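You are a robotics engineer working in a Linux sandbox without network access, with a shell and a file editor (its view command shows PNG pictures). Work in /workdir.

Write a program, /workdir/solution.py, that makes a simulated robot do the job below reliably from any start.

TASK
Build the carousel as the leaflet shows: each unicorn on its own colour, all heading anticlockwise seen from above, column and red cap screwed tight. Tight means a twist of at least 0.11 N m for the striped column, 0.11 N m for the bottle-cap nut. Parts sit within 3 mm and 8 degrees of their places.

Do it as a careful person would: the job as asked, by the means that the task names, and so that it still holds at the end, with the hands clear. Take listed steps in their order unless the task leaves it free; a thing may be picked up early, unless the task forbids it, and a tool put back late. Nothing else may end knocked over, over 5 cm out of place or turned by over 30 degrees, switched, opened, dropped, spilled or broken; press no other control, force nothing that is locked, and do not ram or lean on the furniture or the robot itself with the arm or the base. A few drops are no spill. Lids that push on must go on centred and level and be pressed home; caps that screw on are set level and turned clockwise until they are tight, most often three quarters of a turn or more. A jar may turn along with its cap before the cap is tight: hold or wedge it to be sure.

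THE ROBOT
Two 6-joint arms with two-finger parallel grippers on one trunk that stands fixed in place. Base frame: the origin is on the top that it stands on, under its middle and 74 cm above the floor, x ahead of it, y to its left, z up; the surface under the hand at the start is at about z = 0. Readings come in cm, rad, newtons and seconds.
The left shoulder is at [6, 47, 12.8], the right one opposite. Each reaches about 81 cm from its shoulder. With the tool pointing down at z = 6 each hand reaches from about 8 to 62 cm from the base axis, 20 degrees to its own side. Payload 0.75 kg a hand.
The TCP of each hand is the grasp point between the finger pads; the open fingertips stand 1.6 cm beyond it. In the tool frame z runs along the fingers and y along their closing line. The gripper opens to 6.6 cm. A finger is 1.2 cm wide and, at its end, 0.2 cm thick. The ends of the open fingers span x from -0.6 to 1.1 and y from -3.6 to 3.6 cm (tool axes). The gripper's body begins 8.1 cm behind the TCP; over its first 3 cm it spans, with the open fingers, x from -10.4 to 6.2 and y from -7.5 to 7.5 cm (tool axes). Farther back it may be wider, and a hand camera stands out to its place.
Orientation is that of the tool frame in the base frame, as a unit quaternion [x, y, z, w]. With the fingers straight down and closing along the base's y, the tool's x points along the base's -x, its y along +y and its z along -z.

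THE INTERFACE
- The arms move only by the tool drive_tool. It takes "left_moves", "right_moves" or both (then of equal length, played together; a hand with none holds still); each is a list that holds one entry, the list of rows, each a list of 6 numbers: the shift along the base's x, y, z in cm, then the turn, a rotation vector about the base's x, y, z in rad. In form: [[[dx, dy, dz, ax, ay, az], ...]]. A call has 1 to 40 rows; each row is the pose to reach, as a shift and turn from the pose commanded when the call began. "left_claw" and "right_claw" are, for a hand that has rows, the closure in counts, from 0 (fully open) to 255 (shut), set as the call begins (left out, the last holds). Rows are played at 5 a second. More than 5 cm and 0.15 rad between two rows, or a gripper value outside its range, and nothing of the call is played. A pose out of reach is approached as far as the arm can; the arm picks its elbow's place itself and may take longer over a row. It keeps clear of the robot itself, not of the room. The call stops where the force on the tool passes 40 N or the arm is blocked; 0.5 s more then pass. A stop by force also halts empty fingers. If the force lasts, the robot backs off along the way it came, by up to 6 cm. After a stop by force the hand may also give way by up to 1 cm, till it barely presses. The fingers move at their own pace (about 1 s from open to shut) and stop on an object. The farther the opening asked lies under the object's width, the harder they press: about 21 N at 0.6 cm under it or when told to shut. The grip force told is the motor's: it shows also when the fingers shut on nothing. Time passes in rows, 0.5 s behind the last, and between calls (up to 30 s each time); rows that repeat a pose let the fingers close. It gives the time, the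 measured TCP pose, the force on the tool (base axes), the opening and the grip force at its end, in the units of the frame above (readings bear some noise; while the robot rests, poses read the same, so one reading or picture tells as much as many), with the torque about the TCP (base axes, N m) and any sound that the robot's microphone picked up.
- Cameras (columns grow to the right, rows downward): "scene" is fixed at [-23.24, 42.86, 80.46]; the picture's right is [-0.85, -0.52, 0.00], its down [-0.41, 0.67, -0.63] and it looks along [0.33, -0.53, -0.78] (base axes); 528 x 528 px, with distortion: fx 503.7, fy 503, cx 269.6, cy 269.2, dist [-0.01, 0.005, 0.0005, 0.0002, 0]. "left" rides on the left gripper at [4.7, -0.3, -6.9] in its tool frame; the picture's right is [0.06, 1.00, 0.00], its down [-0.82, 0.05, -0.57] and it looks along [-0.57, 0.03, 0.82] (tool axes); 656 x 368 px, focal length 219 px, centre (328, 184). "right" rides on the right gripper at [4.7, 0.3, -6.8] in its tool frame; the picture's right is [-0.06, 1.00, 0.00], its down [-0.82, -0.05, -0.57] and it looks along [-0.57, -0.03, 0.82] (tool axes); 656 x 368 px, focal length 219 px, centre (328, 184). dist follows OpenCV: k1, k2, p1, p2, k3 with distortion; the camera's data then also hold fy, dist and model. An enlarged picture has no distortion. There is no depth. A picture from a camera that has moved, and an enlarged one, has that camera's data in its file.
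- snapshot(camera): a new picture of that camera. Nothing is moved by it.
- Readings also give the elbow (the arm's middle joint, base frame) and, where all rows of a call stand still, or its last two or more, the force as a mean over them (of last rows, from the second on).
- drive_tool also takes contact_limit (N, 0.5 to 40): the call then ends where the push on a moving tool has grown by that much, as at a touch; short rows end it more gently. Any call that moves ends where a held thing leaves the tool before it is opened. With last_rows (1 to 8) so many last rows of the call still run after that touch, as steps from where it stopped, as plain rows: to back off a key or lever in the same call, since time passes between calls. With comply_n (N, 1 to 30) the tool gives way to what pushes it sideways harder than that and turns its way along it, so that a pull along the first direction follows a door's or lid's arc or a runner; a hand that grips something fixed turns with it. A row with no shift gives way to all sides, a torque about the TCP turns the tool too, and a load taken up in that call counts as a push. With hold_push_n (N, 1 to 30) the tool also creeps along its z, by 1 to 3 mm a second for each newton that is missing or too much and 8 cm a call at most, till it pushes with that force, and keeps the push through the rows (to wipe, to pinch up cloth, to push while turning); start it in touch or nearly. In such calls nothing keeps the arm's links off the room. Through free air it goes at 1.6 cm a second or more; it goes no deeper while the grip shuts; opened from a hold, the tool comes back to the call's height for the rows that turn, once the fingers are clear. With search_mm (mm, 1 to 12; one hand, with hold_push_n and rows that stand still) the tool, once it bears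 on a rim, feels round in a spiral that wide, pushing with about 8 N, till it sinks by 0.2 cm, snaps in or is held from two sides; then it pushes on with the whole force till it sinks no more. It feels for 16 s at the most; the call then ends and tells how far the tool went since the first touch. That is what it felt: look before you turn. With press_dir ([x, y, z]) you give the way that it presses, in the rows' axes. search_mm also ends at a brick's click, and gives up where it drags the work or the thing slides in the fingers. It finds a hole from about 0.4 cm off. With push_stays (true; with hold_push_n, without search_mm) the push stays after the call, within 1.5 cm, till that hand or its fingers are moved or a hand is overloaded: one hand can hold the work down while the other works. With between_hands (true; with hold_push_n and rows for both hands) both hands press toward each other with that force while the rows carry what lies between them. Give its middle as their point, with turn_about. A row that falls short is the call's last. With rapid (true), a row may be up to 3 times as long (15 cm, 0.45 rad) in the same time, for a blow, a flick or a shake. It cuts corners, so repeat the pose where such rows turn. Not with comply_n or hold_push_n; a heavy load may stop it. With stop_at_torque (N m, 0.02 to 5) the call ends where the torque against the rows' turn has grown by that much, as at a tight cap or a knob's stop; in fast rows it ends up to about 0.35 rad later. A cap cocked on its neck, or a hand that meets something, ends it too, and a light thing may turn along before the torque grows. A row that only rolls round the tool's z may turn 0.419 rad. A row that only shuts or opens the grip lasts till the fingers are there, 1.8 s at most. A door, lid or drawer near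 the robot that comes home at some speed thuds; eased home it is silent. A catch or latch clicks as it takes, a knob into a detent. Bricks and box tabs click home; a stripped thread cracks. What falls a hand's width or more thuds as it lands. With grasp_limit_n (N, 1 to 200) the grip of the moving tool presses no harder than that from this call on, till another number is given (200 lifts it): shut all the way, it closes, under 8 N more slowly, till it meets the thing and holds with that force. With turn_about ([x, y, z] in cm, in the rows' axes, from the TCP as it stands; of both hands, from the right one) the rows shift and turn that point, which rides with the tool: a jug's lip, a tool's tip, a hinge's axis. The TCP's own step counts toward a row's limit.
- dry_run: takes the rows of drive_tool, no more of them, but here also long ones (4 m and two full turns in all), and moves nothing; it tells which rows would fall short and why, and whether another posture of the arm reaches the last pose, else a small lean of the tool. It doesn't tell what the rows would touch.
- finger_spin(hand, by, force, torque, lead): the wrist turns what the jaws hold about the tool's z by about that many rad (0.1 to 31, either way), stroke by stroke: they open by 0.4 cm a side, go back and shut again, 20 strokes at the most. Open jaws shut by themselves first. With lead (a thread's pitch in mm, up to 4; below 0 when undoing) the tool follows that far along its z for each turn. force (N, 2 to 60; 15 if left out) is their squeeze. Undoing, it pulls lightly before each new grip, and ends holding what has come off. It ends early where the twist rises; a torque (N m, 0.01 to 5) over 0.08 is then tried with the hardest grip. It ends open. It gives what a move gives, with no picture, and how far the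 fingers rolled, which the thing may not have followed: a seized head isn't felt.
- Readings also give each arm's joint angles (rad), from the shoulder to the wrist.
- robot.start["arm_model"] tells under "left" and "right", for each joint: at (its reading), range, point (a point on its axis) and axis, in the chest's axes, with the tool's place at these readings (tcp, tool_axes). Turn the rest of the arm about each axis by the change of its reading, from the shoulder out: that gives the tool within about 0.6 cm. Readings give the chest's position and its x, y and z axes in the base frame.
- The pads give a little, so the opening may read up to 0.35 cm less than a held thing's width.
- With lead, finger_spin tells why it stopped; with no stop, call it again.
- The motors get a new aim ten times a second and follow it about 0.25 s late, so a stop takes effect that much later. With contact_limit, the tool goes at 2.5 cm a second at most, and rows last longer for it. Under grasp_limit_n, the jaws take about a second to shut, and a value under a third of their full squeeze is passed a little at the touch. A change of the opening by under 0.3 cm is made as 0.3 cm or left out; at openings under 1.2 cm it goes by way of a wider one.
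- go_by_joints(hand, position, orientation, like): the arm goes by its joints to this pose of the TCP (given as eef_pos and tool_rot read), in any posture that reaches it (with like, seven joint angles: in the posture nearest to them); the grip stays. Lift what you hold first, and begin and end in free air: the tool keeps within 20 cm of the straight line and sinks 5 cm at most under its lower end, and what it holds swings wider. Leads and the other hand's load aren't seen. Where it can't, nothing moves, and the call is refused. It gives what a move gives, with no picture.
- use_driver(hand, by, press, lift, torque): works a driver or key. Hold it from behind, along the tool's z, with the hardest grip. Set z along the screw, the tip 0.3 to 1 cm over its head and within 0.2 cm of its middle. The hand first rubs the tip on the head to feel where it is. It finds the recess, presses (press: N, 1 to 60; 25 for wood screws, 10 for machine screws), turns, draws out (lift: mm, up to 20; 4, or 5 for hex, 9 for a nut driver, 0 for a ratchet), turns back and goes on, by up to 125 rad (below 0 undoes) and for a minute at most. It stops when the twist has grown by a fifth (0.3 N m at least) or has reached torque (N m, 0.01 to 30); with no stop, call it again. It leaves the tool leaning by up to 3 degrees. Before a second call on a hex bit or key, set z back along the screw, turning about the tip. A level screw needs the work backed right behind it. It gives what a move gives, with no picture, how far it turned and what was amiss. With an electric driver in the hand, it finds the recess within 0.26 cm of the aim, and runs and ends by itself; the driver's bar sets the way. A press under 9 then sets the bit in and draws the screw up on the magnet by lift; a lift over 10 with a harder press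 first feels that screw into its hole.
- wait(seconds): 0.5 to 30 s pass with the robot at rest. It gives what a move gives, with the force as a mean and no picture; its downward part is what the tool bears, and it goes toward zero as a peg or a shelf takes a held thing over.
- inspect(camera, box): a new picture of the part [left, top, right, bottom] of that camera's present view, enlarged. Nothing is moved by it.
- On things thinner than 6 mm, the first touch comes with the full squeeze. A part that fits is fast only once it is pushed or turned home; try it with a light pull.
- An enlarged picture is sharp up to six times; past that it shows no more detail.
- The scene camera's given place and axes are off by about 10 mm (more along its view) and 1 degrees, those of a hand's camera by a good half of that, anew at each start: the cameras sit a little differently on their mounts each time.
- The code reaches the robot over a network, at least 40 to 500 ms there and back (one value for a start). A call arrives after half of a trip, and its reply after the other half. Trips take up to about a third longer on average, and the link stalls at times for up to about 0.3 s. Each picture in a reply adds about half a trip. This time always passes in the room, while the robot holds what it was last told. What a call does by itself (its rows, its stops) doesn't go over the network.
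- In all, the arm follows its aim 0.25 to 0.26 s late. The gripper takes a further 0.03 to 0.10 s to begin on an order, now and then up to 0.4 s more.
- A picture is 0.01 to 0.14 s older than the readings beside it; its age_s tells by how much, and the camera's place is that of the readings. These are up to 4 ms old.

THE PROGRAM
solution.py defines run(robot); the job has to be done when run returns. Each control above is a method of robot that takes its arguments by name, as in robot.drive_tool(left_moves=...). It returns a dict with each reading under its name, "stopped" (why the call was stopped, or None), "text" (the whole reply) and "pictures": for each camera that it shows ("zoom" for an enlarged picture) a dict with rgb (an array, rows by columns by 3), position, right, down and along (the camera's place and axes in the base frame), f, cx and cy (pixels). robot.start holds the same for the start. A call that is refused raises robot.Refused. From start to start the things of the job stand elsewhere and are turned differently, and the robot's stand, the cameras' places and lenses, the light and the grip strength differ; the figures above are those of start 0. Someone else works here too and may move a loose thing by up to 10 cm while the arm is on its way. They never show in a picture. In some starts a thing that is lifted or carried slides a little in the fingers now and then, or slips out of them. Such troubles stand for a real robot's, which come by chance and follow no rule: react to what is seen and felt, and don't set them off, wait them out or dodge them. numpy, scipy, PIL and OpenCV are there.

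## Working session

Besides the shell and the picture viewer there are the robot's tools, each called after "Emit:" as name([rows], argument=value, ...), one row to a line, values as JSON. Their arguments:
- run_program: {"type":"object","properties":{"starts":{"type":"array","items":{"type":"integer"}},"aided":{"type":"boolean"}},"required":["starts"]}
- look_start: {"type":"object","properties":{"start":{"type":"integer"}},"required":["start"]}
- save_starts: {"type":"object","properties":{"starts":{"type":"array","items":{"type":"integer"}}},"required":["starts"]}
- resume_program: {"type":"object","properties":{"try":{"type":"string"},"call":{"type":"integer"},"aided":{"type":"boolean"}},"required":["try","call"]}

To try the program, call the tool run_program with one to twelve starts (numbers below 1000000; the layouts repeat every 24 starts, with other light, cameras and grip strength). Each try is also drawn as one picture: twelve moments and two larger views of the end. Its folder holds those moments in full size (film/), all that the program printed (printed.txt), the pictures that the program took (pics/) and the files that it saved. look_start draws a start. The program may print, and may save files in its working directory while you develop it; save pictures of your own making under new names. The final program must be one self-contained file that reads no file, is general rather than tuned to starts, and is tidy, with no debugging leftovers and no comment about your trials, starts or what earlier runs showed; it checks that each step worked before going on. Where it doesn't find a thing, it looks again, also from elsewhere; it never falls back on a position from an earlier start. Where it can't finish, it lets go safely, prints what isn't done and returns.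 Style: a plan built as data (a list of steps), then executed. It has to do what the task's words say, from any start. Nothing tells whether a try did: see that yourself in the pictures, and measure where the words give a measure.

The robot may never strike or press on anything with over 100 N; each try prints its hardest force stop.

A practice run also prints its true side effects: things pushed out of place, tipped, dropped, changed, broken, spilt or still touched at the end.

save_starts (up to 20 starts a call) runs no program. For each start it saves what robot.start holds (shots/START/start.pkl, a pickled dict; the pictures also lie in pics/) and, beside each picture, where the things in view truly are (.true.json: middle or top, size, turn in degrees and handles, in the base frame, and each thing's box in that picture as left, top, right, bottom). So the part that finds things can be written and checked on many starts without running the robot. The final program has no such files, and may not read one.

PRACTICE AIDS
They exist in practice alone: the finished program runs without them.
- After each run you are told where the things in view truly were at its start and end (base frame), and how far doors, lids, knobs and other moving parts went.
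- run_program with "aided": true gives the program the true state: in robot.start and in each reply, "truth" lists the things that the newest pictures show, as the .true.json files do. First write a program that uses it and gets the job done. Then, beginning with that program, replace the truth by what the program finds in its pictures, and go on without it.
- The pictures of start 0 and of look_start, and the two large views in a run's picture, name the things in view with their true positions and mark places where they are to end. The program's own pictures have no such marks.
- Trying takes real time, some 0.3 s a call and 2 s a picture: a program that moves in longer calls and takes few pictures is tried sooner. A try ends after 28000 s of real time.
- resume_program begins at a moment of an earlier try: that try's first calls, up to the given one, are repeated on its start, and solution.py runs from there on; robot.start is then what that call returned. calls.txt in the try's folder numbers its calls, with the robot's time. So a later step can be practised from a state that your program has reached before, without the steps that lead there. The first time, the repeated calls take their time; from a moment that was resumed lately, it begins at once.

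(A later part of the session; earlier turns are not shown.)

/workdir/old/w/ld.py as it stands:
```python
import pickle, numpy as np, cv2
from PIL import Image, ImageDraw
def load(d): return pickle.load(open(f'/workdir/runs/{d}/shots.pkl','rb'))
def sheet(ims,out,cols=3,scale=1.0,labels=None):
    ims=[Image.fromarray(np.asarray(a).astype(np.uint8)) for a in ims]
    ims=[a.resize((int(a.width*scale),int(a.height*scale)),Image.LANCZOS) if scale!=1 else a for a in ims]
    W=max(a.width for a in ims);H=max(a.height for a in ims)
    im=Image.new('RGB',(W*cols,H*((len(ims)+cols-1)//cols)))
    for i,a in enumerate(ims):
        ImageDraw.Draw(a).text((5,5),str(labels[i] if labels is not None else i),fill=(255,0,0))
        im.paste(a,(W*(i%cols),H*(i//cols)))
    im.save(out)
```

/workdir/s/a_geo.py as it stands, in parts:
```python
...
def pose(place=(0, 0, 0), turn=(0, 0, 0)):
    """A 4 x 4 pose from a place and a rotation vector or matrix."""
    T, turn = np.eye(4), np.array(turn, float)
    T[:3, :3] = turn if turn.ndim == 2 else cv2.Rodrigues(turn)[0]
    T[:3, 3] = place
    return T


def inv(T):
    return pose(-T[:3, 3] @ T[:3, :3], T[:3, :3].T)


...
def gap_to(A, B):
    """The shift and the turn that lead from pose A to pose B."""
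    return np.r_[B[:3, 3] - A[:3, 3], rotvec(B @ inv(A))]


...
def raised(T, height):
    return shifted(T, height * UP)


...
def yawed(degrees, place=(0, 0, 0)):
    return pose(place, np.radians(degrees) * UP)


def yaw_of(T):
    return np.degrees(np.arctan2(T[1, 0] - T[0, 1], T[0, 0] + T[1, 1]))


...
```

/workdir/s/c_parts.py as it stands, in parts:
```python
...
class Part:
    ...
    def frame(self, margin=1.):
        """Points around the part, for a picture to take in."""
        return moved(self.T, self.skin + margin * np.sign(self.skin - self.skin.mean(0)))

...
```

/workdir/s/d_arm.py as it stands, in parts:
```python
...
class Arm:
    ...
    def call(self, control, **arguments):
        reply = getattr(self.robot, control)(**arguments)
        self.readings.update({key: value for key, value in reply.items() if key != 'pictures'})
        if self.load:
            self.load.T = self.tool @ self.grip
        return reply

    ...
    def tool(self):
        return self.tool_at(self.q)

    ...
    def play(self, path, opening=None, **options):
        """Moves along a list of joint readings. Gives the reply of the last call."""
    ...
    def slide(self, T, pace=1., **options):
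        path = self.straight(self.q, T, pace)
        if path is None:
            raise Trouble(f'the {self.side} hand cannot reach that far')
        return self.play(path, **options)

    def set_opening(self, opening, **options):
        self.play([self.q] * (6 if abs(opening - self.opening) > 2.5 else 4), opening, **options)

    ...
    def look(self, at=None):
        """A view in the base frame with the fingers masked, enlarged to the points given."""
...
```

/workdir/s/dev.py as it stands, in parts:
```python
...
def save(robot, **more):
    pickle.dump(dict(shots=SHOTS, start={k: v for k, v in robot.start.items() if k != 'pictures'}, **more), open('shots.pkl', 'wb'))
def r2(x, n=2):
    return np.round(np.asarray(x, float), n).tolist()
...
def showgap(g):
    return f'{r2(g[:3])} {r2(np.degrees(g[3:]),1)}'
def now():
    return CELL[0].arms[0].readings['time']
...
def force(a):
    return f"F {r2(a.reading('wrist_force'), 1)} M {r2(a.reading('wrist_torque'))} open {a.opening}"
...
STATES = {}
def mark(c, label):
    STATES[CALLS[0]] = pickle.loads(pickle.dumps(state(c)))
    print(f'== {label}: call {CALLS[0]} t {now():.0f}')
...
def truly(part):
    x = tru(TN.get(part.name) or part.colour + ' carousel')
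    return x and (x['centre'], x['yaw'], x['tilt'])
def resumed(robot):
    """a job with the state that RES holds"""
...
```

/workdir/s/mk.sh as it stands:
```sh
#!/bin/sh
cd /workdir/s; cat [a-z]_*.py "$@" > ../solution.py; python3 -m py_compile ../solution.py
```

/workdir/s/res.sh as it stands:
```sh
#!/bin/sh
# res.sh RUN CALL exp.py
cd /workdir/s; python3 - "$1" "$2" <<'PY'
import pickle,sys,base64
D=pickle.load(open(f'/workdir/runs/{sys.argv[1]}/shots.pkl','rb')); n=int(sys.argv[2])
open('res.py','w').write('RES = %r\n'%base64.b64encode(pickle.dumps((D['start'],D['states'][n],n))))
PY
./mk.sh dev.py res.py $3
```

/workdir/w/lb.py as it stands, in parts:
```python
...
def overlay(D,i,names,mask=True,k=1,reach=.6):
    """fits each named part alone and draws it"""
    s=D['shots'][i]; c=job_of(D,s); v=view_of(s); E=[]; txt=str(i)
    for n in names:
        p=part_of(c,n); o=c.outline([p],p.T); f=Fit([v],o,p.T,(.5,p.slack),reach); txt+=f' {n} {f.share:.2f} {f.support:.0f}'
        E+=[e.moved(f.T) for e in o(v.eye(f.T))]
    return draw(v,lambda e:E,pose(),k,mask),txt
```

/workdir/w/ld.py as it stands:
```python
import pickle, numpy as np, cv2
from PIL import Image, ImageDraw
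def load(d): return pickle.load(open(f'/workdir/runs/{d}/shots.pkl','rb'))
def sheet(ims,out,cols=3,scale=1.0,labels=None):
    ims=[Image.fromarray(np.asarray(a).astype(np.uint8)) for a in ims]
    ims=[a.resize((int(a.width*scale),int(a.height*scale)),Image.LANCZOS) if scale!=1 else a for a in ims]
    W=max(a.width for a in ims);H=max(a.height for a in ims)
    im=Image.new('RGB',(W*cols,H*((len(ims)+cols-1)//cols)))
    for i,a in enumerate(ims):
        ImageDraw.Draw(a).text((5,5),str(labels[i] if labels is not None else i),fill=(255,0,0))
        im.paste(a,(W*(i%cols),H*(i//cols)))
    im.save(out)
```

```bash
cd /workdir; for k in 5 13; do sed -n '1,/refit column/p' runs/013_start$k/printed.txt | sed 's/stopped in row.*tool got/STOP/' | cut -c1-190; echo; done; cat > w/v.py <<'EOF'
exec(open('/workdir/w/lb.py').read())
# v.py run scale cols idx[:names] ...
D=load(sys.argv[1]); ims=[]; L=[]
for a in sys.argv[4:]:
    i,_,n=a.partition(':')
    if n: im,t=overlay(D,int(i),n.split(','),mask=False)
    else: im,t=D['shots'][int(i)]['rgb'],i
    ims.append(im); L.append(t)
sheet(ims,'a.png',int(sys.argv[3]),float(sys.argv[2]),L)
EOF
```

```text
n 15 miss [2.1, 1.0, 1.8, 1.9, 2.0, 1.8, 0.9, 2.0, 1.4, 2.2, 1.3, 1.7, 2.0, 2.5, 1.1] base [20.52, -2.12, 0.0] [[0.99, 0.99, 1.02], [0.99, 0.99, 1.02]]
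== survey: call 76 t 167
178 refit spacer True [#26 sh 0.70 sup 66 d [-0.18, 0.14, 0.32] [1.6, 0.3, 0.0]]
189 settle [0.08, 0.03, -0.09] [-0.1, 0.0, -0.0] F [1.7, -1.0, 6.7] M [0.37, 0.12, -0.06] open 4.2
189 refit spacer True [#27 sh 0.72 sup 65 d [0.01, 0.01, -0.04] [0.6, 0.6, 0.0]]
193 settle [-0.04, -0.05, 0.0] [0.2, 0.1, 0.1] F [1.9, -2.1, 6.6] M [0.39, 0.09, -0.06] open 4.2
200 check_load [#28 sh 0.75 sup 45 d [0.01, 0.03, 0.03] [0.3, 0.1, 0.0]] part [16.73, 23.53, 2.29] yaw 0.1 tilt [0.6, -1.2] true ([16.9, 23.4, 3.0], -66.0, 1)
202 pick spacer grip [0.25, 0.03, 1.87] [0.0, 0.0, -1.0] F [0.5, -0.7, -10.2] M [-0.36, -0.1, 0.05] open 2.33
== picked: call 89 t 202
206 check_load [#29 sh 0.81 sup 53 d [0.0, -0.0, 0.01] [-0.2, 0.2, 0.0]] part [20.69, -2.37, 9.32] yaw -89.8 tilt [1.7, -0.4] true ([20.4, -2.7, 10.0], -156.0, 2)
211 settle [0.17, -0.1, 0.18] [-0.1, 0.1, -0.0] F [2.1, -5.4, 5.7] M [0.4, 0.01, -0.03] open 2.33
215 watch [12.8, -9.8, 13.4] [0.66, 0.58, -0.49]
215 register [#30 sh 0.93 sup 62 d [0.02, 0.1, -0.02] [-0.2, -0.0, -0.0]]
215 register [#31 sh 0.91 sup 98 d [0.24, -0.37, -0.15] [-0.4, -0.2, 0.0]]
215 measure [#30,31 sh 0.79 sup 71 d [-0.02, 0.0, 0.03] [-0.2, -0.1, 0.0]] off [0.07, -0.19, 5.61] [0.1, -0.2, -90.1]
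221 settle [0.0, -0.01, 0.02] [0.0, -0.2, 0.0] F [3.3, -7.4, 4.8] M [0.4, 0.02, -0.01] open 2.3
== brought: call 96 t 221
down 4.07 None [-0.07, -0.07, 4.52] [-0.4, -0.1, -0.5] F [0.9, -2.7, 5.7] M [0.41, 0.02, 0.0] open 2.3
down 0.6 None [0.0, 0.04, 0.56] [-0.3, -0.1, -0.3] F [0.9, -4.7, 6.2] M [0.39, 0.02, -0.03] open 2.3
down 0 STOP [-0.01, 0.17, -0.02] [0.4, 0.1, 0.1] F [-3.8, 11.5, -3.4] M [-0.46, -0.03, -0.01] open 2.3
232 refit spacer True [#32 sh 0.77 sup 55 d [0.22, -0.17, -0.21] [-0.3, -0.4, 0.0]]
true ([20.3, -2.2, 3.7], -157.0, 0) ([20.3, -2.3, 3.8], -42.0, 0) [20.54, -2.04, -0.02] yaw -0.0 tilt [-0.0, 0.2]
== placed: call 103 t 236
241 refit deck True [#33 sh 0.85 sup 296 d [0.15, -0.05, 0.32] [-0.1, -0.6, 0.6]]
251 settle [-0.02, 0.07, -0.02] [-0.1, 0.2, -0.2] F [-0.3, 0.6, 5.8] M [-0.07, -0.03, 0.03] open 4.39
251 refit deck True [#34 sh 0.88 sup 266 d [-0.13, 0.02, 0.03] [-0.0, 0.3, -0.3]]
256 settle [-0.02, -0.04, -0.07] [-0.0, -0.3, -0.1] F [1.2, 1.6, 7.1] M [-0.34, 0.03, -0.09] open 4.39
262 check_load [#35 sh 0.82 sup 197 d [-0.04, 0.01, 0.06] [-0.4, -0.1, 0.0]] part [4.78, -24.19, 2.29] yaw 3.9 tilt [0.2, 1.7] true ([5.0, -24.5, 3.2], 95.0, 1)
264 pick deck grip [0.34, 0.01, 2.47] [-0.0, -0.01, -1.0] F [-0.9, 1.1, -10.3] M [0.42, 0.05, -0.02] open 2.69
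== picked: call 116 t 264
268 check_load [#36 sh 0.79 sup 187 d [0.0, -0.0, 0.0] [0.0, 0.0, 0.0]] part [20.26, -1.57, 9.97] yaw 60.0 tilt [1.4, -0.6] true ([20.1, -1.6, 10.8], 151.0, 2)
272 settle [0.22, 0.03, -0.08] [0.2, 0.1, -0.1] F [0.3, 2.3, 6.1] M [-0.43, 0.0, 0.07] open 2.69
276 watch [13.8, 9.6, 13.1] [0.43, -0.68, -0.59]
276 register [#37 sh 0.79 sup 70 d [0.3, -0.05, 0.09] [0.1, 0.1, -0.0]]
276 measure [#37 sh 0.86 sup 152 d [-0.38, 0.39, 0.07] [0.1, 0.2, -1.9]] off [0.03, 0.54, 3.79] [-0.1, 0.4, 61.8]
291 settle [0.03, -0.01, 0.05] [-0.0, -0.4, -0.0] F [1.2, 2.7, 5.3] M [-0.3, 0.05, 0.03] open 2.69
291 register [#38 sh 0.85 sup 75 d [0.07, -0.07, 0.03] [0.2, 0.1, -0.0]]
291 measure [#38 sh 0.83 sup 143 d [0.02, -0.01, 0.04] [0.2, 0.0, 0.3]] off [0.04, -0.03, 3.88] [-0.5, -0.2, 59.7]
307 settle [0.05, 0.11, 0.13] [0.2, -0.2, 0.1] F [-1.1, -4.1, 1.0] M [0.18, -0.18, 0.03] open 2.69
== brought: call 130 t 307
down 2.67 STOP [-0.02, 0.0, 3.18] [-0.0, 0.0, 0.0] F [-3.2, -8.8, -3.0] M [0.39, -0.21, 0.02] open 2.69
down 0.6 STOP [-0.03, 0.07, 3.17] [-0.0, 0.1, 0.2] F [-2.4, -7.9, -3.7] M [0.37, -0.23, 0.08] open 2.69
down 0 STOP [-0.06, 0.03, 3.17] [-0.2, 0.2, 0.2] F [-2.8, -9.3, -4.6] M [0.39, -0.22, 0.04] open 2.69
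317 refit deck True [#39 sh 0.83 sup 253 d [-0.1, 0.27, 0.11] [-0.1, -0.1, -0.7]]
true ([20.3, -2.2, 5.4], 148.0, 0) ([20.3, -2.3, 3.8], -42.0, 0) [20.54, -2.04, -0.02] yaw -0.0 tilt [-0.0, 0.2]
== placed: call 137 t 320
327 refit column True [#40 sh 0.68 sup 91 d [-0.22, 0.12, 0.24] [0.7, 0.2, 0.0]]

n 13 miss [0.9, 0.9, 1.2, 0.7, 1.8, 0.2, 1.2, 1.0, 1.1, 1.3, 1.6, 1.7, 0.6] base [17.83, -1.12, 0.0] [[1.05, 0.98, 0.98], [0.96, 0.98, 1.06]]
== survey: call 66 t 108
123 refit spacer True [#21 sh 0.95 sup 94 d [-0.07, -0.21, 0.12] [0.9, 0.4, 0.3]]
128 settle [0.01, 0.07, 0.08] [0.2, 0.2, 0.1] F [1.9, -0.5, 3.8] M [-0.07, 0.2, 0.02] open 4.15
128 refit spacer True [#22 sh 0.93 sup 92 d [0.04, -0.02, -0.0] [-0.1, -0.1, -0.0]]
135 settle [0.08, -0.03, 0.01] [-0.2, 0.1, 0.1] F [-0.4, -2.9, 6.5] M [0.22, -0.13, 0.1] open 4.15
140 check_load [#23 sh 0.91 sup 57 d [-0.04, 0.04, -0.01] [0.0, -0.2, 0.0]] part [-0.44, 27.96, 2.29] yaw -0.1 tilt [-20.0, -1.0] true ([-0.9, 28.4, 2.8], 140.0, 21)
142 pick spacer grip [0.32, 0.04, 1.87] [0.01, -0.0, -1.0] F [1.3, 1.1, -8.9] M [-0.23, 0.18, -0.12] open 2.3
== picked: call 80 t 142
150 check_load [#24 sh 0.82 sup 52 d [-0.0, -0.0, 0.01] [0.1, 0.2, -0.0]] part [17.53, -0.94, 8.98] yaw 150.8 tilt [-1.3, -2.2] true ([17.1, -1.0, 9.6], -67.0, 2)
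157 settle [0.0, -0.01, 0.04] [-0.2, 0.3, 0.2] F [1.7, -9.0, 4.2] M [0.31, -0.01, -0.01] open 2.3
160 watch [3.4, -10.1, 18.0] [0.69, 0.39, -0.61]
160 register [#25 sh 0.99 sup 66 d [0.06, 0.04, -0.01] [-0.1, 0.1, 0.0]]
160 register [#26 sh 0.93 sup 102 d [0.29, -0.38, -0.22] [-0.7, -0.0, 0.0]]
160 measure [#25,26 sh 0.90 sup 80 d [-0.01, -0.0, 0.02] [-0.2, 0.0, -0.0]] off [-0.07, -0.02, 5.52] [0.3, 0.3, 150.2]
174 settle [0.03, 0.02, -0.06] [0.0, -0.0, -0.1] F [-1.4, 8.7, -0.1] M [-0.22, -0.16, -0.07] open 2.3
== brought: call 92 t 174
down 4.07 None [-0.03, 0.0, 4.35] [-0.1, -0.1, 0.0] F [2.3, -4.8, 5.6] M [0.29, 0.02, -0.02] open 2.3
down 0.6 None [-0.05, -0.03, 0.54] [-0.1, -0.1, 0.1] F [1.3, -4.7, 5.3] M [0.31, 0.04, -0.07] open 2.3
down 0 None [-0.04, -0.03, 0.05] [0.0, 0.3, 0.2] F [1.4, -4.8, 5.6] M [0.32, 0.03, 0.0] open 2.3
182 refit spacer True [#27 sh 0.75 sup 54 d [0.08, -0.45, -0.26] [-0.8, -0.4, 0.0]]
true ([17.4, -1.1, 3.7], -67.0, 0) ([17.5, -1.0, 3.8], -107.0, 0) [17.88, -1.09, -0.01] yaw 0.0 tilt [0.1, 0.1]
== placed: call 99 t 185
190 refit deck True [#28 sh 0.85 sup 301 d [0.06, -0.17, 0.36] [-1.2, -1.3, -0.4]]
198 settle [0.06, -0.02, -0.05] [-0.3, -0.1, -0.4] F [1.5, -1.3, 2.4] M [0.14, -0.04, 0.06] open 4.4
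198 refit deck True [#29 sh 0.85 sup 256 d [-0.02, -0.04, -0.08] [-0.0, 0.0, -0.1]]
201 settle [-0.07, -0.07, -0.0] [0.2, 0.3, 0.3] F [-1.9, -0.1, 6.6] M [-0.33, -0.16, 0.03] open 4.4
207 check_load [#30 sh 0.79 sup 192 d [-0.07, 0.01, 0.05] [-0.1, -1.2, -0.2]] part [1.43, -30.19, 2.58] yaw -167.9 tilt [-1.1, 0.6] true ([1.0, -30.0, 3.4], -78.0, 1)
208 pick deck grip [0.2, 0.01, 2.44] [0.02, -0.01, -1.0] F [-1.4, 2.2, -9.8] M [0.3, 0.18, -0.07] open 2.7
== picked: call 112 t 208
211 check_load [#31 sh 0.14 sup 33 d [-0.02, -0.04, 0.0] [-2.5, 0.5, 0.9]] part [17.57, -0.8, 9.09] yaw -134.3 tilt [2.0, -10.2] true ([17.3, -0.8, 10.0], -44.0, 10)
219 settle [-0.08, -0.0, -0.08] [-0.1, 0.3, -0.1] F [-2.9, -11.8, -0.5] M [0.26, -0.2, 0.04] open 2.7
222 watch [6.9, 11.1, 13.5] [0.57, -0.57, -0.6]
222 register [#32 sh 0.65 sup 58 d [0.1, -0.15, 0.01] [0.3, 0.1, -0.0]]
222 measure [#32 sh 0.77 sup 140 d [-0.51, 0.32, -0.07] [0.2, 0.3, 0.3]] off [-0.4, 0.51, 4.02] [-0.5, -0.7, -135.4]
235 settle [-0.09, -0.06, 0.01] [-0.1, 0.4, 0.1] F [1.2, 1.3, 5.0] M [-0.33, 0.08, -0.05] open 2.7
235 register [#33 sh 0.72 sup 63 d [0.08, -0.18, 0.03] [0.2, 0.1, -0.0]]
235 measure [#33 sh 0.77 sup 147 d [-0.03, 0.0, 0.0] [0.2, -0.0, 0.0]] off [-0.11, -0.04, 3.87] [-0.6, -0.2, -134.9]
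248 settle [-0.12, -0.0, -0.06] [0.0, 0.3, 0.3] F [-0.3, -2.6, 2.2] M [-0.1, -0.07, 0.03] open 2.7
== brought: call 127 t 248
down 2.67 STOP [-0.09, 0.02, 3.23] [-0.0, 0.1, -0.1] F [-0.2, -3.6, -1.2] M [0.28, -0.11, 0.07] open 2.7
down 0.6 STOP [-0.13, -0.06, 3.39] [-0.3, 0.1, -0.1] F [-2.4, -11.6, -2.7] M [0.28, -0.1, 0.04] open 2.7
down 0 STOP [-0.18, 0.02, 3.21] [-0.1, 0.1, -0.0] F [-0.7, -4.2, -1.1] M [0.35, -0.12, 0.1] open 2.7
256 refit deck False [#34 sh 0.00 sup 1 d [-0.13, -0.04, -0.04] [0.0, 0.2, -0.0]]
true ([17.7, -1.9, 8.1], -43.0, 39) ([17.5, -1.0, 3.8], -107.0, 0) [17.88, -1.09, -0.01] yaw 0.0 tilt [0.1, 0.1]
== placed: call 134 t 258
263 refit column True [#35 sh 0.74 sup 103 d [-0.2, 0.14, 0.11] [-0.2, 0.1, 0.0]]
```

```bash
cd /workdir; cat > w/t.py <<'EOF'
exec(open('/workdir/w/lb.py').read())
for r in ('013_start5','013_start13'):
    D=load(r)
    for i,s in enumerate(D['shots']):
        if s['tag'] in ('measure','check_load'):
            o=[(x['name'][-6:],x['centre'],x['tilt']) for x in s['truth'] if any(k in x['name'] for k in('base','deck','spacer','column')) and x['centre'][2]>3.5 and abs(x['centre'][1])<9]
            print(r[-2:],i,s['side'],s['tag'],o)
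EOF
python3 w/t.py; python3 w/v.py 013_start5 1 2 31:base,spacer 38:base,deck 44:deck,column 45:base,deck,column 36:deck 39:base,deck
```

```text
t5 28 left check_load [('l base', [20.3, -2.3, 3.8], 0)]
t5 29 left check_load [('l base', [20.3, -2.3, 3.8], 0), ('spacer', [20.4, -2.7, 10.0], 2)]
t5 30 left measure [('l base', [20.3, -2.3, 3.8], 0), ('spacer', [20.4, -2.5, 9.4], 0)]
t5 31 right measure [('l base', [20.3, -2.3, 3.8], 0), ('spacer', [20.4, -2.5, 9.3], 0)]
t5 35 right check_load [('l base', [20.3, -2.3, 3.8], 0), ('spacer', [20.3, -2.2, 3.7], 0)]
t5 36 right check_load [('l base', [20.3, -2.3, 3.8], 0), ('spacer', [20.3, -2.2, 3.7], 0), ('l deck', [20.1, -1.6, 10.8], 2)]
t5 37 left measure [('l base', [20.3, -2.3, 3.8], 0), ('spacer', [20.3, -2.2, 3.7], 0), ('l deck', [20.5, -2.0, 9.2], 0)]
t5 38 left measure [('l base', [20.3, -2.3, 3.8], 0), ('spacer', [20.3, -2.2, 3.7], 0), ('l deck', [20.5, -2.6, 9.3], 0)]
t5 42 left check_load [('l base', [20.3, -2.3, 3.8], 0), ('spacer', [20.3, -2.2, 3.7], 0), ('l deck', [20.3, -2.2, 5.4], 0)]
t5 43 left check_load [('l base', [20.3, -2.3, 3.8], 0), ('spacer', [20.3, -2.2, 3.7], 0), ('l deck', [20.3, -2.2, 5.4], 0), ('column', [20.5, -2.7, 15.2], 3)]
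t5 44 left measure [('l base', [20.3, -2.3, 3.8], 0), ('spacer', [20.3, -2.2, 3.7], 0), ('l deck', [20.3, -2.2, 5.4], 0), ('column', [20.4, -2.4, 15.0], 1)]
t5 45 right measure [('l base', [20.3, -2.3, 3.8], 0), ('spacer', [20.3, -2.2, 3.7], 0), ('l deck', [20.3, -2.2, 5.4], 0), ('column', [20.4, -2.4, 15.0], 1)]
13 23 left check_load [('l base', [17.5, -1.0, 3.8], 0)]
13 24 left check_load [('l base', [17.5, -1.0, 3.8], 0), ('spacer', [17.1, -1.0, 9.6], 2)]
13 25 left measure [('l base', [17.5, -1.0, 3.8], 0), ('spacer', [17.4, -1.1, 9.3], 0)]
13 26 right measure [('l base', [17.5, -1.0, 3.8], 0), ('spacer', [17.4, -1.1, 9.3], 0)]
13 30 right check_load [('l base', [17.5, -1.0, 3.8], 0), ('spacer', [17.4, -1.1, 3.7], 0)]
13 31 right check_load [('l base', [17.5, -1.0, 3.8], 0), ('spacer', [17.4, -1.1, 3.7], 0), ('l deck', [17.3, -0.8, 10.0], 10)]
13 32 left measure [('l base', [17.5, -1.0, 3.8], 0), ('spacer', [17.4, -1.1, 3.7], 0), ('l deck', [17.5, -0.9, 9.4], 0)]
13 33 left measure [('l base', [17.5, -1.0, 3.8], 0), ('spacer', [17.4, -1.1, 3.7], 0), ('l deck', [17.8, -1.5, 9.3], 1)]
13 37 left check_load [('l base', [17.5, -1.0, 3.8], 0), ('spacer', [17.4, -1.1, 3.7], 0), ('l deck', [17.7, -1.9, 8.1], 39)]
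13 38 left check_load [('l base', [17.5, -1.0, 3.8], 0), ('spacer', [17.4, -1.1, 3.7], 0), ('column', [17.8, -1.4, 16.1], 3)]
13 39 left measure [('l base', [17.5, -1.0, 3.8], 0), ('spacer', [17.4, -1.1, 3.7], 0), ('column', [17.4, -1.2, 14.7], 1)]
13 40 right measure [('l base', [17.5, -1.0, 3.8], 0), ('spacer', [17.4, -1.1, 3.7], 0), ('column', [17.4, -1.2, 14.7], 1)]
```

View /workdir/w/a.png

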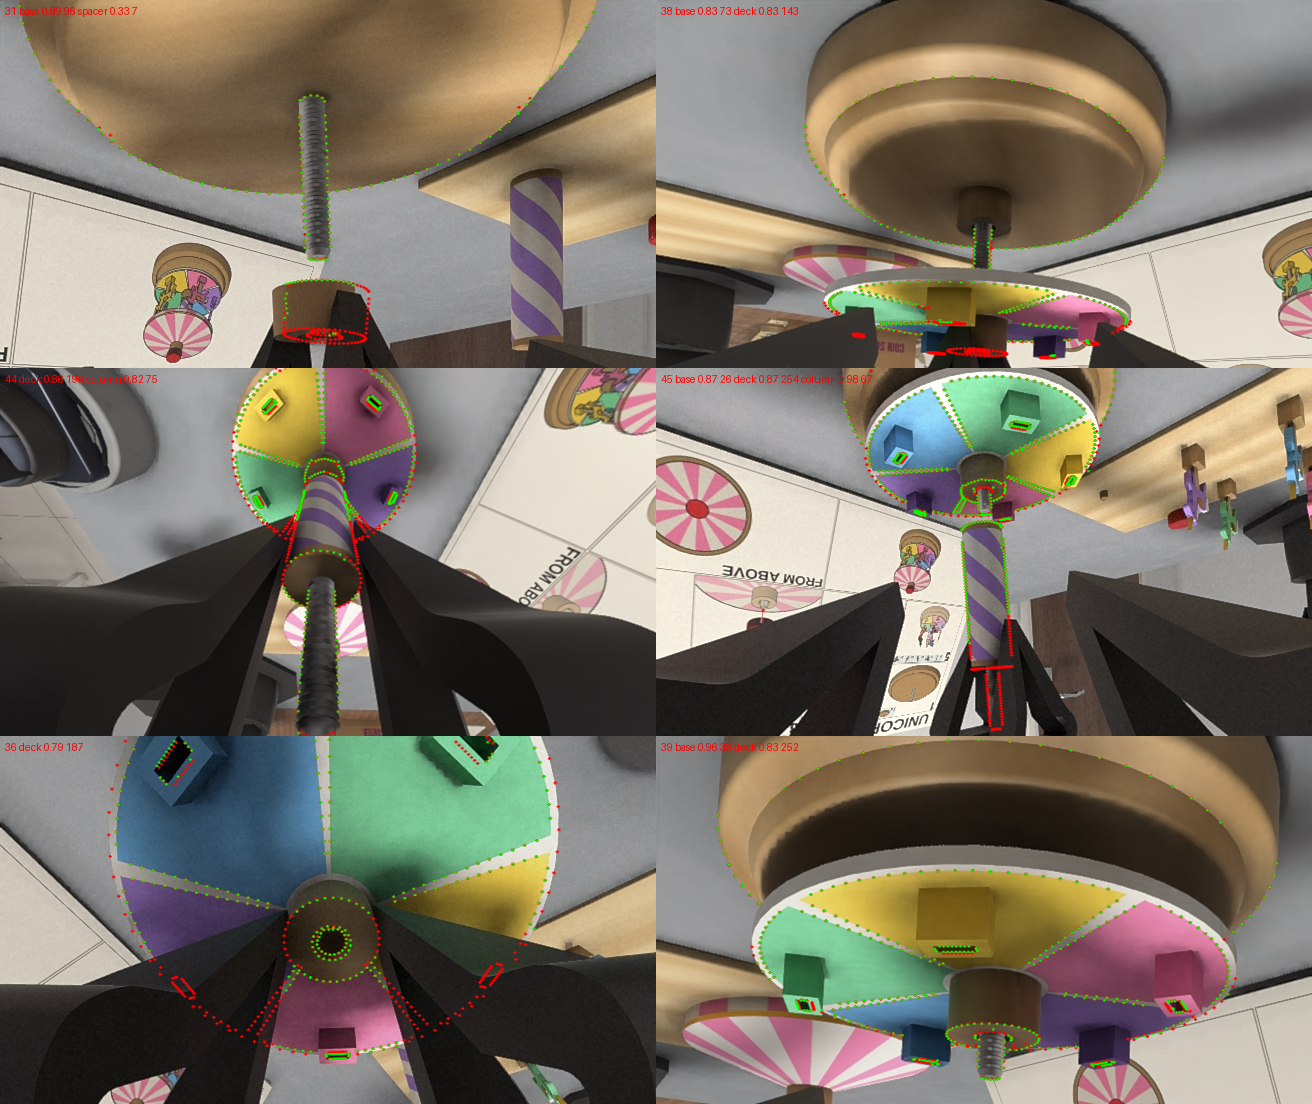

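```bash
cd /workdir/s; cat > exp6.py <<'EOF'
def run(robot):
    c, robot = resumed(robot)
    try:
        arm, w, part = c.arms[0], c.arms[1], c.column
        seat = pose(c.seat(part)[:3, 3], yawed(yaw_of(part.T))[:3, :3])
        def peek(tag):
            c.look(w, np.concatenate([c.base.frame(.5), part.frame(.5)]))
            print(tag, showgap(gap_to(seat, arm.tool @ grip)), force(arm), truly(part), truly(c.deck), truly(c.base))
        grip = arm.grip
        peek('hover')
        r = arm.slide(raised(seat, -.3) @ inv(arm.grip), .25, contact_limit=8)
        peek(f'down {bool(r["stopped"])}')
        mark(c, 'down')
        arm.load = None
        for k in range(4):
            r = arm.call('finger_spin', hand='left', by=3, force=15, torque=.2, lead=1.25)
            print(r['text'][:600].split('time')[0], [k for k in r if 'left_' not in k and 'right_' not in k])
            peek('spun')
        print(r['text'])
    except Exception:
        traceback.print_exc()
    save(robot, states=STATES)
EOF
./res.sh 013_start5 160 exp6.py
```

```text
(no output)
```

Emit:
resume_program(try="013_start5", call=160, aided=true)

```text
start 5: the program ran to its end; ended at 516 s after 11 calls; force stops 0; side effects: uc column is still touched; picture: runs/014_start5/film.png
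truly, at the start (base frame, cm): carousel base middle [20.3, -2.3, 3.8], turned -42.0 degrees; wooden spacer middle [17.1, 22.8, 1.3], turned -81.0 degrees; carousel deck middle [4.9, -23.8, 1.6], turned 95.0 degrees; pink carousel unicorn middle [7.9, 24.0, 4.2], turned -90.0 degrees; yellow carousel unicorn middle [1.9, 24.0, 4.2], turned -90.0 degrees; green carousel unicorn middle [13.9, 24.0, 4.2], turned -90.0 degrees; blue carousel unicorn middle [7.9, 15.0, 4.2], turned -90.0 degrees; purple carousel unicorn middle [13.9, 15.0, 4.2], turned -90.0 degrees; striped canopy middle [22.2, -27.0, 3.0], turned 89.0 degrees; striped column middle [22.0, 15.0, 6.8], turned 90.0 degrees; bottle-cap nut middle [19.3, 27.7, 1.3], turned 121.0 degrees; carousel leaflet middle [45.5, -6.5, 13.3], turned -96.0 degrees; rider board middle [12.5, 19.5, 1.1], turned -90.0 degrees; canopy board middle [13.4, -26.9, 0.3], turned -91.0 degrees
truly, at the end (base frame, cm): carousel base middle [20.1, -1.8, 3.8], turned -52.0 degrees; carousel deck middle [20.1, -1.7, 5.4], turned 138.0 degrees; pink carousel unicorn middle [7.7, 24.3, 4.2], turned -89.0 degrees; yellow carousel unicorn middle [1.7, 24.2, 4.2], turned -89.0 degrees; green carousel unicorn middle [13.7, 24.4, 4.2], turned -89.0 degrees; blue carousel unicorn middle [7.8, 15.3, 4.2], turned -89.0 degrees; purple carousel unicorn middle [13.8, 15.4, 4.2], turned -89.0 degrees; striped canopy middle [22.2, -27.0, 3.0], turned 89.0 degrees; striped column middle [20.1, -1.8, 13.1], turned 56.0 degrees; bottle-cap nut middle [18.9, 28.2, 1.3], turned 122.0 degrees; canopy board middle [13.4, -26.9, 0.3], turned -91.0 degrees; carousel leaflet middle [45.5, -6.5, 13.3], turned -96.0 degrees; rider board middle [12.2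, 19.9, 1.1], turned -89.0 degrees
hover [-0.07, -0.04, 1.87] [-0.3, -0.0, -0.0] F [7.1, -25.5, 5.1] M [0.35, 0.01, -0.01] open 2.35 ([20.3, -2.3, 14.8], -1.0, 1) ([20.3, -2.2, 5.4], 148.0, 0) ([20.3, -2.3, 3.8], -42.0, 0)
down False [-0.05, 0.01, 0.29] [-0.5, -0.1, -0.0] F [7.9, -20.5, 7.5] M [0.47, 0.32, -0.03] open 2.35 ([20.3, -2.2, 13.2], -1.0, 0) ([20.3, -2.2, 5.4], 148.0, 0) ([20.3, -2.2, 3.8], -42.0, 0)
== down: call 163 t 382
 ['stopped', 'text', 'time', 'chest position', 'chest axes', 'fingers rolled', 'strokes', 'truth', 'pictures']
spun [-0.11, 0.35, -0.33] [1.9, 0.8, -136.5] F [0.1, -1.2, 0.2] M [0.23, 0.18, 0.02] open 5.78 ([20.1, -1.8, 13.2], -172.0, 0) ([20.1, -1.7, 5.4], 138.0, 0) ([20.1, -1.8, 3.8], -52.0, 0)
 ['stopped', 'text', 'time', 'chest position', 'chest axes', 'fingers rolled', 'strokes', 'truth', 'pictures']
spun [-0.06, 0.41, -0.45] [3.2, 1.0, -160.5] F [-1.1, 9.5, -0.4] M [-0.54, 0.19, 0.0] open 2.4 ([20.1, -1.8, 13.2], 158.0, 0) ([20.1, -1.7, 5.4], 138.0, 0) ([20.1, -1.8, 3.8], -52.0, 0)
 ['stopped', 'text', 'time', 'chest position', 'chest axes', 'fingers rolled', 'strokes', 'truth', 'pictures']
spun [-0.12, 0.46, -0.27] [2.8, 0.6, -145.7] F [2.4, -10.2, 4.9] M [0.3, 0.09, 0.04] open 2.4 ([20.1, -1.8, 13.1], 58.0, 0) ([20.1, -1.7, 5.4], 138.0, 0) ([20.1, -1.8, 3.8], -52.0, 0)
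 ['stopped', 'text', 'time', 'chest position', 'chest axes', 'fingers rolled', 'strokes', 'truth', 'pictures']
spun [-0.13, 0.58, -0.44] [3.2, 1.0, -151.2] F [3.4, -9.0, 4.3] M [0.31, 0.1, 0.03] open 2.4 ([20.1, -1.8, 13.1], 56.0, 0) ([20.1, -1.7, 5.4], 138.0, 0) ([20.1, -1.8, 3.8], -52.0, 0)
time: 515.2
left_eef_pos: [19.58, -1.83, 13.61]
left_tool_rot: [0.865, -0.501, 0.005, 0.006]
left_wrist_force: [3.4, -9.0, 4.3]
left_wrist_torque: [0.31, 0.1, 0.03]
left_opening: 2.4
left_grasp_force: 12.1
left_joint angles: [1.299, 0.536, 0.0, 1.1, 0.0, 1.491, -2.896]
left_elbow: [11.49, 27.29, 35.6]
right_eef_pos: [9.55, -10.31, 16.51]
right_tool_rot: [-0.348, 0.811, 0.177, 0.437]
right_wrist_force: [-0.2, -0.1, -0.6]
right_wrist_torque: [-0.03, -0.06, 0.0]
right_opening: 4.37
right_grasp_force: 0.0
right_joint angles: [1.887, -0.175, 0.0, 2.299, -1.216, 0.908, 1.833]
right_elbow: [5.81, -46.4, 43.38]
chest position: [-0.01, -0.01, 12.79]
chest axes: [[1.0, 0.0, 0.0], [0.0, 1.0, 0.0], [0.0, 0.0, 1.0]]
fingers rolled: 0.052
strokes: 3
stopped: the arm has no room for the strokes
```

```bash
cd /workdir; cat runs/014_start5/calls.txt | tail -14; ls runs/014_start5 runs/014_start5/*/ | head -40; python3 - <<'EOF'
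import pickle
D=pickle.load(open('/workdir/runs/014_start5/shots.pkl','rb'))
for s in D['shots']: print([x for x in s['truth'] if 'column' in x['name']])
print(D['start']['arm_model']['left']['range'])
EOF
python3 w/v.py 014_start5 1 2 0 1 2 5
```

```text
158 371.7 s drive_tool
159 375.2 s drive_tool
160 378.9 s drive_tool
161 379.4 s inspect
162 382.3 s drive_tool
163 382.8 s inspect
164 406.0 s finger_spin
165 406.4 s inspect
166 437.0 s finger_spin
167 437.6 s inspect
168 485.8 s finger_spin
169 486.2 s inspect
170 515.2 s finger_spin
171 515.6 s inspect
runs/014_start5:
calls.txt
film
film.png
pics
printed.txt
shots.pkl
solution.py

runs/014_start5/film/:
00_0s.png
01_25s.png
02_49s.png
03_73s.png
04_106s.png
05_132s.png
06_176s.png
07_211s.png
08_268s.png
09_334s.png
10_406s.png
11_516s.png

runs/014_start5/pics/:
197_zoom.json
197_zoom.png
199_zoom.json
199_zoom.png
202_zoom.json
202_zoom.png
205_zoom.json
205_zoom.png
208_zoom.json
208_zoom.png
211_zoom.json
211_zoom.png
[{'name': 'striped column', 'centre': [20.3, -2.3, 14.8], 'size': [2.5, 2.5, 12.4], 'yaw': -1.0, 'tilt': 1, 'foot_top_z': [8.6, 21.0]}]
[{'name': 'striped column', 'centre': [20.3, -2.2, 13.2], 'size': [2.5, 2.5, 12.4], 'yaw': -1.0, 'tilt': 0, 'foot_top_z': [7.0, 19.4]}]
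[{'name': 'striped column', 'centre': [20.1, -1.8, 13.2], 'size': [2.5, 2.5, 12.4], 'yaw': -172.0, 'tilt': 0, 'foot_top_z': [7.0, 19.4]}]
[{'name': 'striped column', 'centre': [20.1, -1.8, 13.2], 'size': [2.5, 2.5, 12.4], 'yaw': 158.0, 'tilt': 0, 'foot_top_z': [7.0, 19.4]}]
[{'name': 'striped column', 'centre': [20.1, -1.8, 13.1], 'size': [2.5, 2.5, 12.4], 'yaw': 58.0, 'tilt': 0, 'foot_top_z': [6.9, 19.3]}]
[{'name': 'striped column', 'centre': [20.1, -1.8, 13.1], 'size': [2.5, 2.5, 12.4], 'yaw': 56.0, 'tilt': 0, 'foot_top_z': [6.9, 19.3]}]
[[-3.05433, 3.05433], [-1.81514, 1.22173], [0.0, 0.0], [0.03491, 3.10669], [-3.05433, 3.05433], [-1.8326, 2.19911], [-3.05433, 3.05433]]
```

View /workdir/w/a.png

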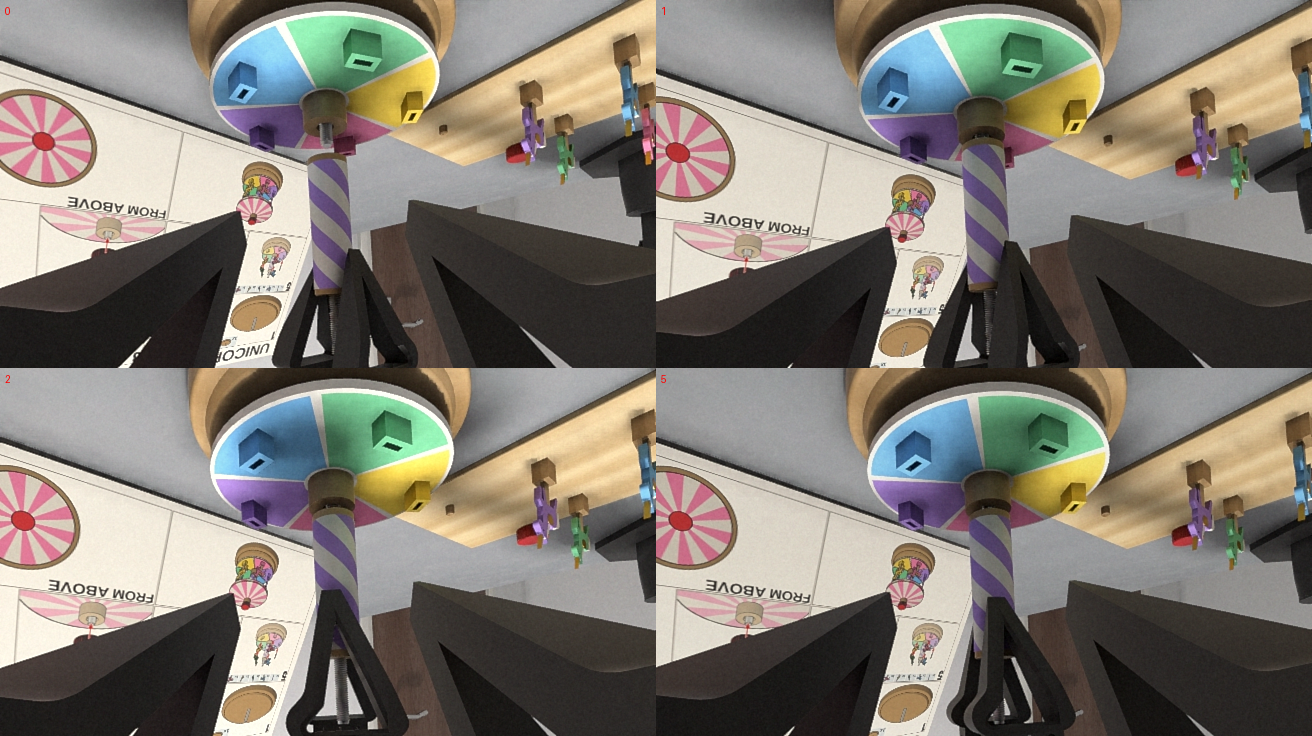

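```bash
cd /workdir/s; cat > exp6.py <<'EOF'
def roll(arm, to, step=.4, **options):
    q = arm.q
    n = int(abs(to - q[5]) / step) + 1
    return arm.play([np.r_[q[:5], a] for a in np.linspace(q[5], to, n + 1)[1:]], **options)
def run(robot):
    c, robot = resumed(robot)
    try:
        arm, w, part = c.arms[0], c.arms[1], c.column
        seat = pose(c.seat(part)[:3, 3], yawed(yaw_of(part.T))[:3, :3])
        def peek(tag, look=True):
            if look: c.look(w, np.concatenate([c.base.frame(.5), part.frame(.5)]))
            print(f'{now():.0f}', tag, r2(arm.tool[:3, 3]), r2(arm.q[5]), force(arm), *([truly(part), truly(c.deck)[1], truly(c.base)[:2]] if look else []))
        grip = arm.grip
        arm.load = None
        peek('start')
        for k in range(8):
            r = roll(arm, -2.8, hold_push_n=8, stop_at_torque=.2)
            peek(f'roll {(r["stopped"] or "")[:90]}')
            arm.set_opening(3.6)
            peek('opened', False)
            roll(arm, 2.8)
            peek('back', False)
            arm.set_opening(0)
            peek('shut', False)
            mark(c, 'stroke')
    except Exception:
        traceback.print_exc()
    save(robot, states=STATES)
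EOF
./res.sh 014_start5 163 exp6.py
```

```text
(no output)
```

Emit:
resume_program(try="014_start5", call=163, aided=true)

```text
start 5: the program ran to its end; ended at 486 s after 41 calls; force stops 0; side effects: uc column is still touched; picture: runs/015_start5/film.png
truly, at the start (base frame, cm): carousel base middle [20.3, -2.3, 3.8], turned -42.0 degrees; wooden spacer middle [17.1, 22.8, 1.3], turned -81.0 degrees; carousel deck middle [4.9, -23.8, 1.6], turned 95.0 degrees; pink carousel unicorn middle [7.9, 24.0, 4.2], turned -90.0 degrees; yellow carousel unicorn middle [1.9, 24.0, 4.2], turned -90.0 degrees; green carousel unicorn middle [13.9, 24.0, 4.2], turned -90.0 degrees; blue carousel unicorn middle [7.9, 15.0, 4.2], turned -90.0 degrees; purple carousel unicorn middle [13.9, 15.0, 4.2], turned -90.0 degrees; striped canopy middle [22.2, -27.0, 3.0], turned 89.0 degrees; striped column middle [22.0, 15.0, 6.8], turned 90.0 degrees; bottle-cap nut middle [19.3, 27.7, 1.3], turned 121.0 degrees; carousel leaflet middle [45.5, -6.5, 13.3], turned -96.0 degrees; rider board middle [12.5, 19.5, 1.1], turned -90.0 degrees; canopy board middle [13.4, -26.9, 0.3], turned -91.0 degrees
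truly, at the end (base frame, cm): carousel base middle [19.3, -2.1, 3.8], turned -61.0 degrees; carousel deck middle [19.3, -2.0, 5.4], turned 129.0 degrees; pink carousel unicorn middle [7.7, 24.3, 4.2], turned -89.0 degrees; yellow carousel unicorn middle [1.7, 24.2, 4.2], turned -89.0 degrees; green carousel unicorn middle [13.7, 24.4, 4.2], turned -89.0 degrees; blue carousel unicorn middle [7.8, 15.3, 4.2], turned -89.0 degrees; purple carousel unicorn middle [13.8, 15.4, 4.2], turned -89.0 degrees; striped canopy middle [22.2, -27.0, 3.0], turned 89.0 degrees; striped column middle [19.3, -2.1, 13.1], turned -135.0 degrees; bottle-cap nut middle [18.9, 28.2, 1.3], turned 122.0 degrees; canopy board middle [13.4, -26.9, 0.3], turned -91.0 degrees; rider board middle [12.2, 19.9, 1.1], turned -89.0 degrees; carousel leaflet middle [45.5, -6.5, 13.3], turned -96.0 degrees
9, 11.33] -2.78 F [0.2, 1.0, 12.4] M [-0.5, -0.25, 0.04] open 3.55
418 back [20.43, -1.54, 11.38] 2.78 F [1.4, 9.7, 11.1] M [-0.74, 0.21, -0.04] open 3.55
421 shut [20.04, -1.7, 11.44] 2.79 F [-1.0, 8.6, 8.5] M [0.09, 0.87, -0.05] open 2.38
== stroke: call 179 t 421
424 roll  [20.17, -1.89, 11.31] -2.79 F [2.7, -6.6, 21.4] M [-0.41, -0.1, -0.01] open 2.35 ([20.0, -2.1, 13.1], -68.0, 1) 135.0 ([20.0, -1.9, 3.9], -55.0)
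427 opened [20.15, -1.82, 11.28] -2.8 F [2.7, -5.9, 21.9] M [-0.32, 0.0, 0.02] open 3.65
431 back [20.21, -1.61, 11.34] 2.79 F [-3.9, 20.5, 11.2] M [-0.73, -0.19, -0.06] open 3.65
434 shut [20.18, -1.64, 11.3] 2.81 F [-3.7, 20.3, 10.6] M [-0.82, 0.06, -0.03] open 2.35
== stroke: call 184 t 434
437 roll  [19.95, -1.77, 11.28] -2.79 F [-2.2, 13.3, 10.4] M [-0.13, 1.04, 0.05] open 2.35 ([19.8, -2.1, 13.0], -71.0, 1) 134.0 ([19.9, -2.1, 3.9], -56.0)
440 opened [20.18, -1.79, 11.23] -2.8 F [0.6, 7.0, 11.3] M [0.79, 0.41, 0.03] open 3.65
444 back [20.32, -1.88, 11.34] 2.79 F [0.2, 5.8, 11.0] M [0.24, 0.18, -0.05] open 3.65
447 shut [20.1, -1.87, 11.33] 2.8 F [-0.7, 10.8, 11.3] M [-0.28, 0.9, -0.05] open 2.35
== stroke: call 189 t 447
450 roll  [20.0, -1.75, 11.22] -2.79 F [-1.6, 15.3, 13.4] M [0.26, 1.21, 0.02] open 2.35 ([19.8, -2.0, 13.0], -71.0, 0) 135.0 ([19.8, -2.0, 3.8], -55.0)
454 opened [20.02, -1.77, 11.23] -2.8 F [0.3, -0.8, 0.4] M [0.25, 0.08, -0.01] open 3.65
458 back [20.19, -1.92, 11.31] 2.79 F [-0.9, 12.2, 12.0] M [-0.14, 0.15, -0.03] open 3.65
460 shut [20.0, -1.87, 11.35] 2.8 F [3.8, -6.6, 20.9] M [0.77, 1.36, -0.13] open 2.35
== stroke: call 194 t 460
464 roll  [19.41, -1.96, 11.25] -2.79 F [-3.3, 6.7, 13.9] M [1.01, -0.5, 0.06] open 2.35 ([19.2, -2.1, 13.0], -80.0, 0) 128.0 ([19.1, -2.1, 3.8], -62.0)
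466 opened [19.37, -2.01, 11.22] -2.8 F [-5.4, 11.5, 11.2] M [-0.18, -0.36, 0.08] open 3.55
470 back [19.45, -2.08, 11.32] 2.79 F [-1.9, 1.7, 15.5] M [0.39, -0.08, -0.05] open 3.55
472 shut [19.35, -2.05, 11.34] 2.8 F [-0.6, -3.2, 17.9] M [0.85, 0.81, -0.07] open 2.35
== stroke: call 199 t 472
476 roll  [19.47, -1.71, 11.3] -2.79 F [-4.7, 13.1, 13.4] M [1.25, -0.29, 0.05] open 2.35 ([19.3, -1.9, 13.0], -88.0, 1) 129.0 ([19.3, -2.0, 3.9], -61.0)
479 opened [19.43, -1.98, 11.23] -2.8 F [-3.3, 4.7, 11.9] M [0.94, -0.19, -0.03] open 3.65
483 back [19.5, -2.03, 11.33] 2.79 F [-2.8, 10.7, 10.2] M [-0.04, -0.18, -0.05] open 3.65
485 shut [19.47, -2.02, 11.33] 2.8 F [-3.2, 8.0, 9.7] M [-0.19, -0.1, -0.04] open 2.35
== stroke: call 204 t 485
```

```bash
cd /workdir; head -12 runs/015_start5/printed.txt | cut -c1-220; python3 w/v.py 015_start5 .8 2 0 1 2 8
```

```text
383 start [20.46, -1.81, 14.4] -0.27 F [6.8, -22.0, 7.1] M [0.43, 0.37, -0.05] open 2.35 ([20.3, -2.2, 13.2], -1.0, 0) 148.0 ([20.3, -2.2, 3.8], -42.0)
386 roll  [20.19, -1.98, 14.31] -2.79 F [-4.6, 17.5, 0.7] M [-0.45, -0.02, 0.08] open 2.35 ([19.9, -2.0, 13.2], -145.0, 0) 145.0 ([19.9, -2.0, 3.8], -46.0)
389 opened [20.2, -1.91, 13.75] -2.81 F [-2.7, 6.5, 0.0] M [-0.36, 0.01, 0.06] open 3.55
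393 back [20.28, -1.86, 12.79] 2.79 F [4.7, -12.8, 2.9] M [0.25, 0.22, -0.04] open 3.55
395 shut [20.12, -1.87, 12.76] 2.8 F [3.0, -10.0, 3.7] M [0.19, -0.02, -0.08] open 2.38
== stroke: call 169 t 395
399 roll  [20.1, -1.88, 12.31] -2.78 F [1.8, -5.5, 11.3] M [0.2, -0.17, 0.04] open 2.35 ([19.9, -2.0, 13.1], -111.0, 0) 145.0 ([19.9, -2.0, 3.8], -45.0)
402 opened [19.97, -1.8, 11.72] -2.78 F [0.3, -4.5, 5.6] M [0.29, -0.05, -0.03] open 3.65
405 back [20.46, -1.62, 11.46] 2.78 F [6.5, -12.3, 10.8] M [-0.06, 0.29, -0.05] open 3.65
408 shut [20.25, -1.7, 11.42] 2.79 F [5.9, -14.6, 10.7] M [0.35, 0.19, -0.06] open 2.35
== stroke: call 174 t 408
412 roll  [20.38, -1.74, 11.39] -2.78 F [3.8, -9.2, 15.3] M [-0.2, -0.44, 0.01] open 2.35 ([20.2, -2.0, 13.1], -55.0, 1) 139.0 ([20.1, -1.8, 3.9], -51.0)
```

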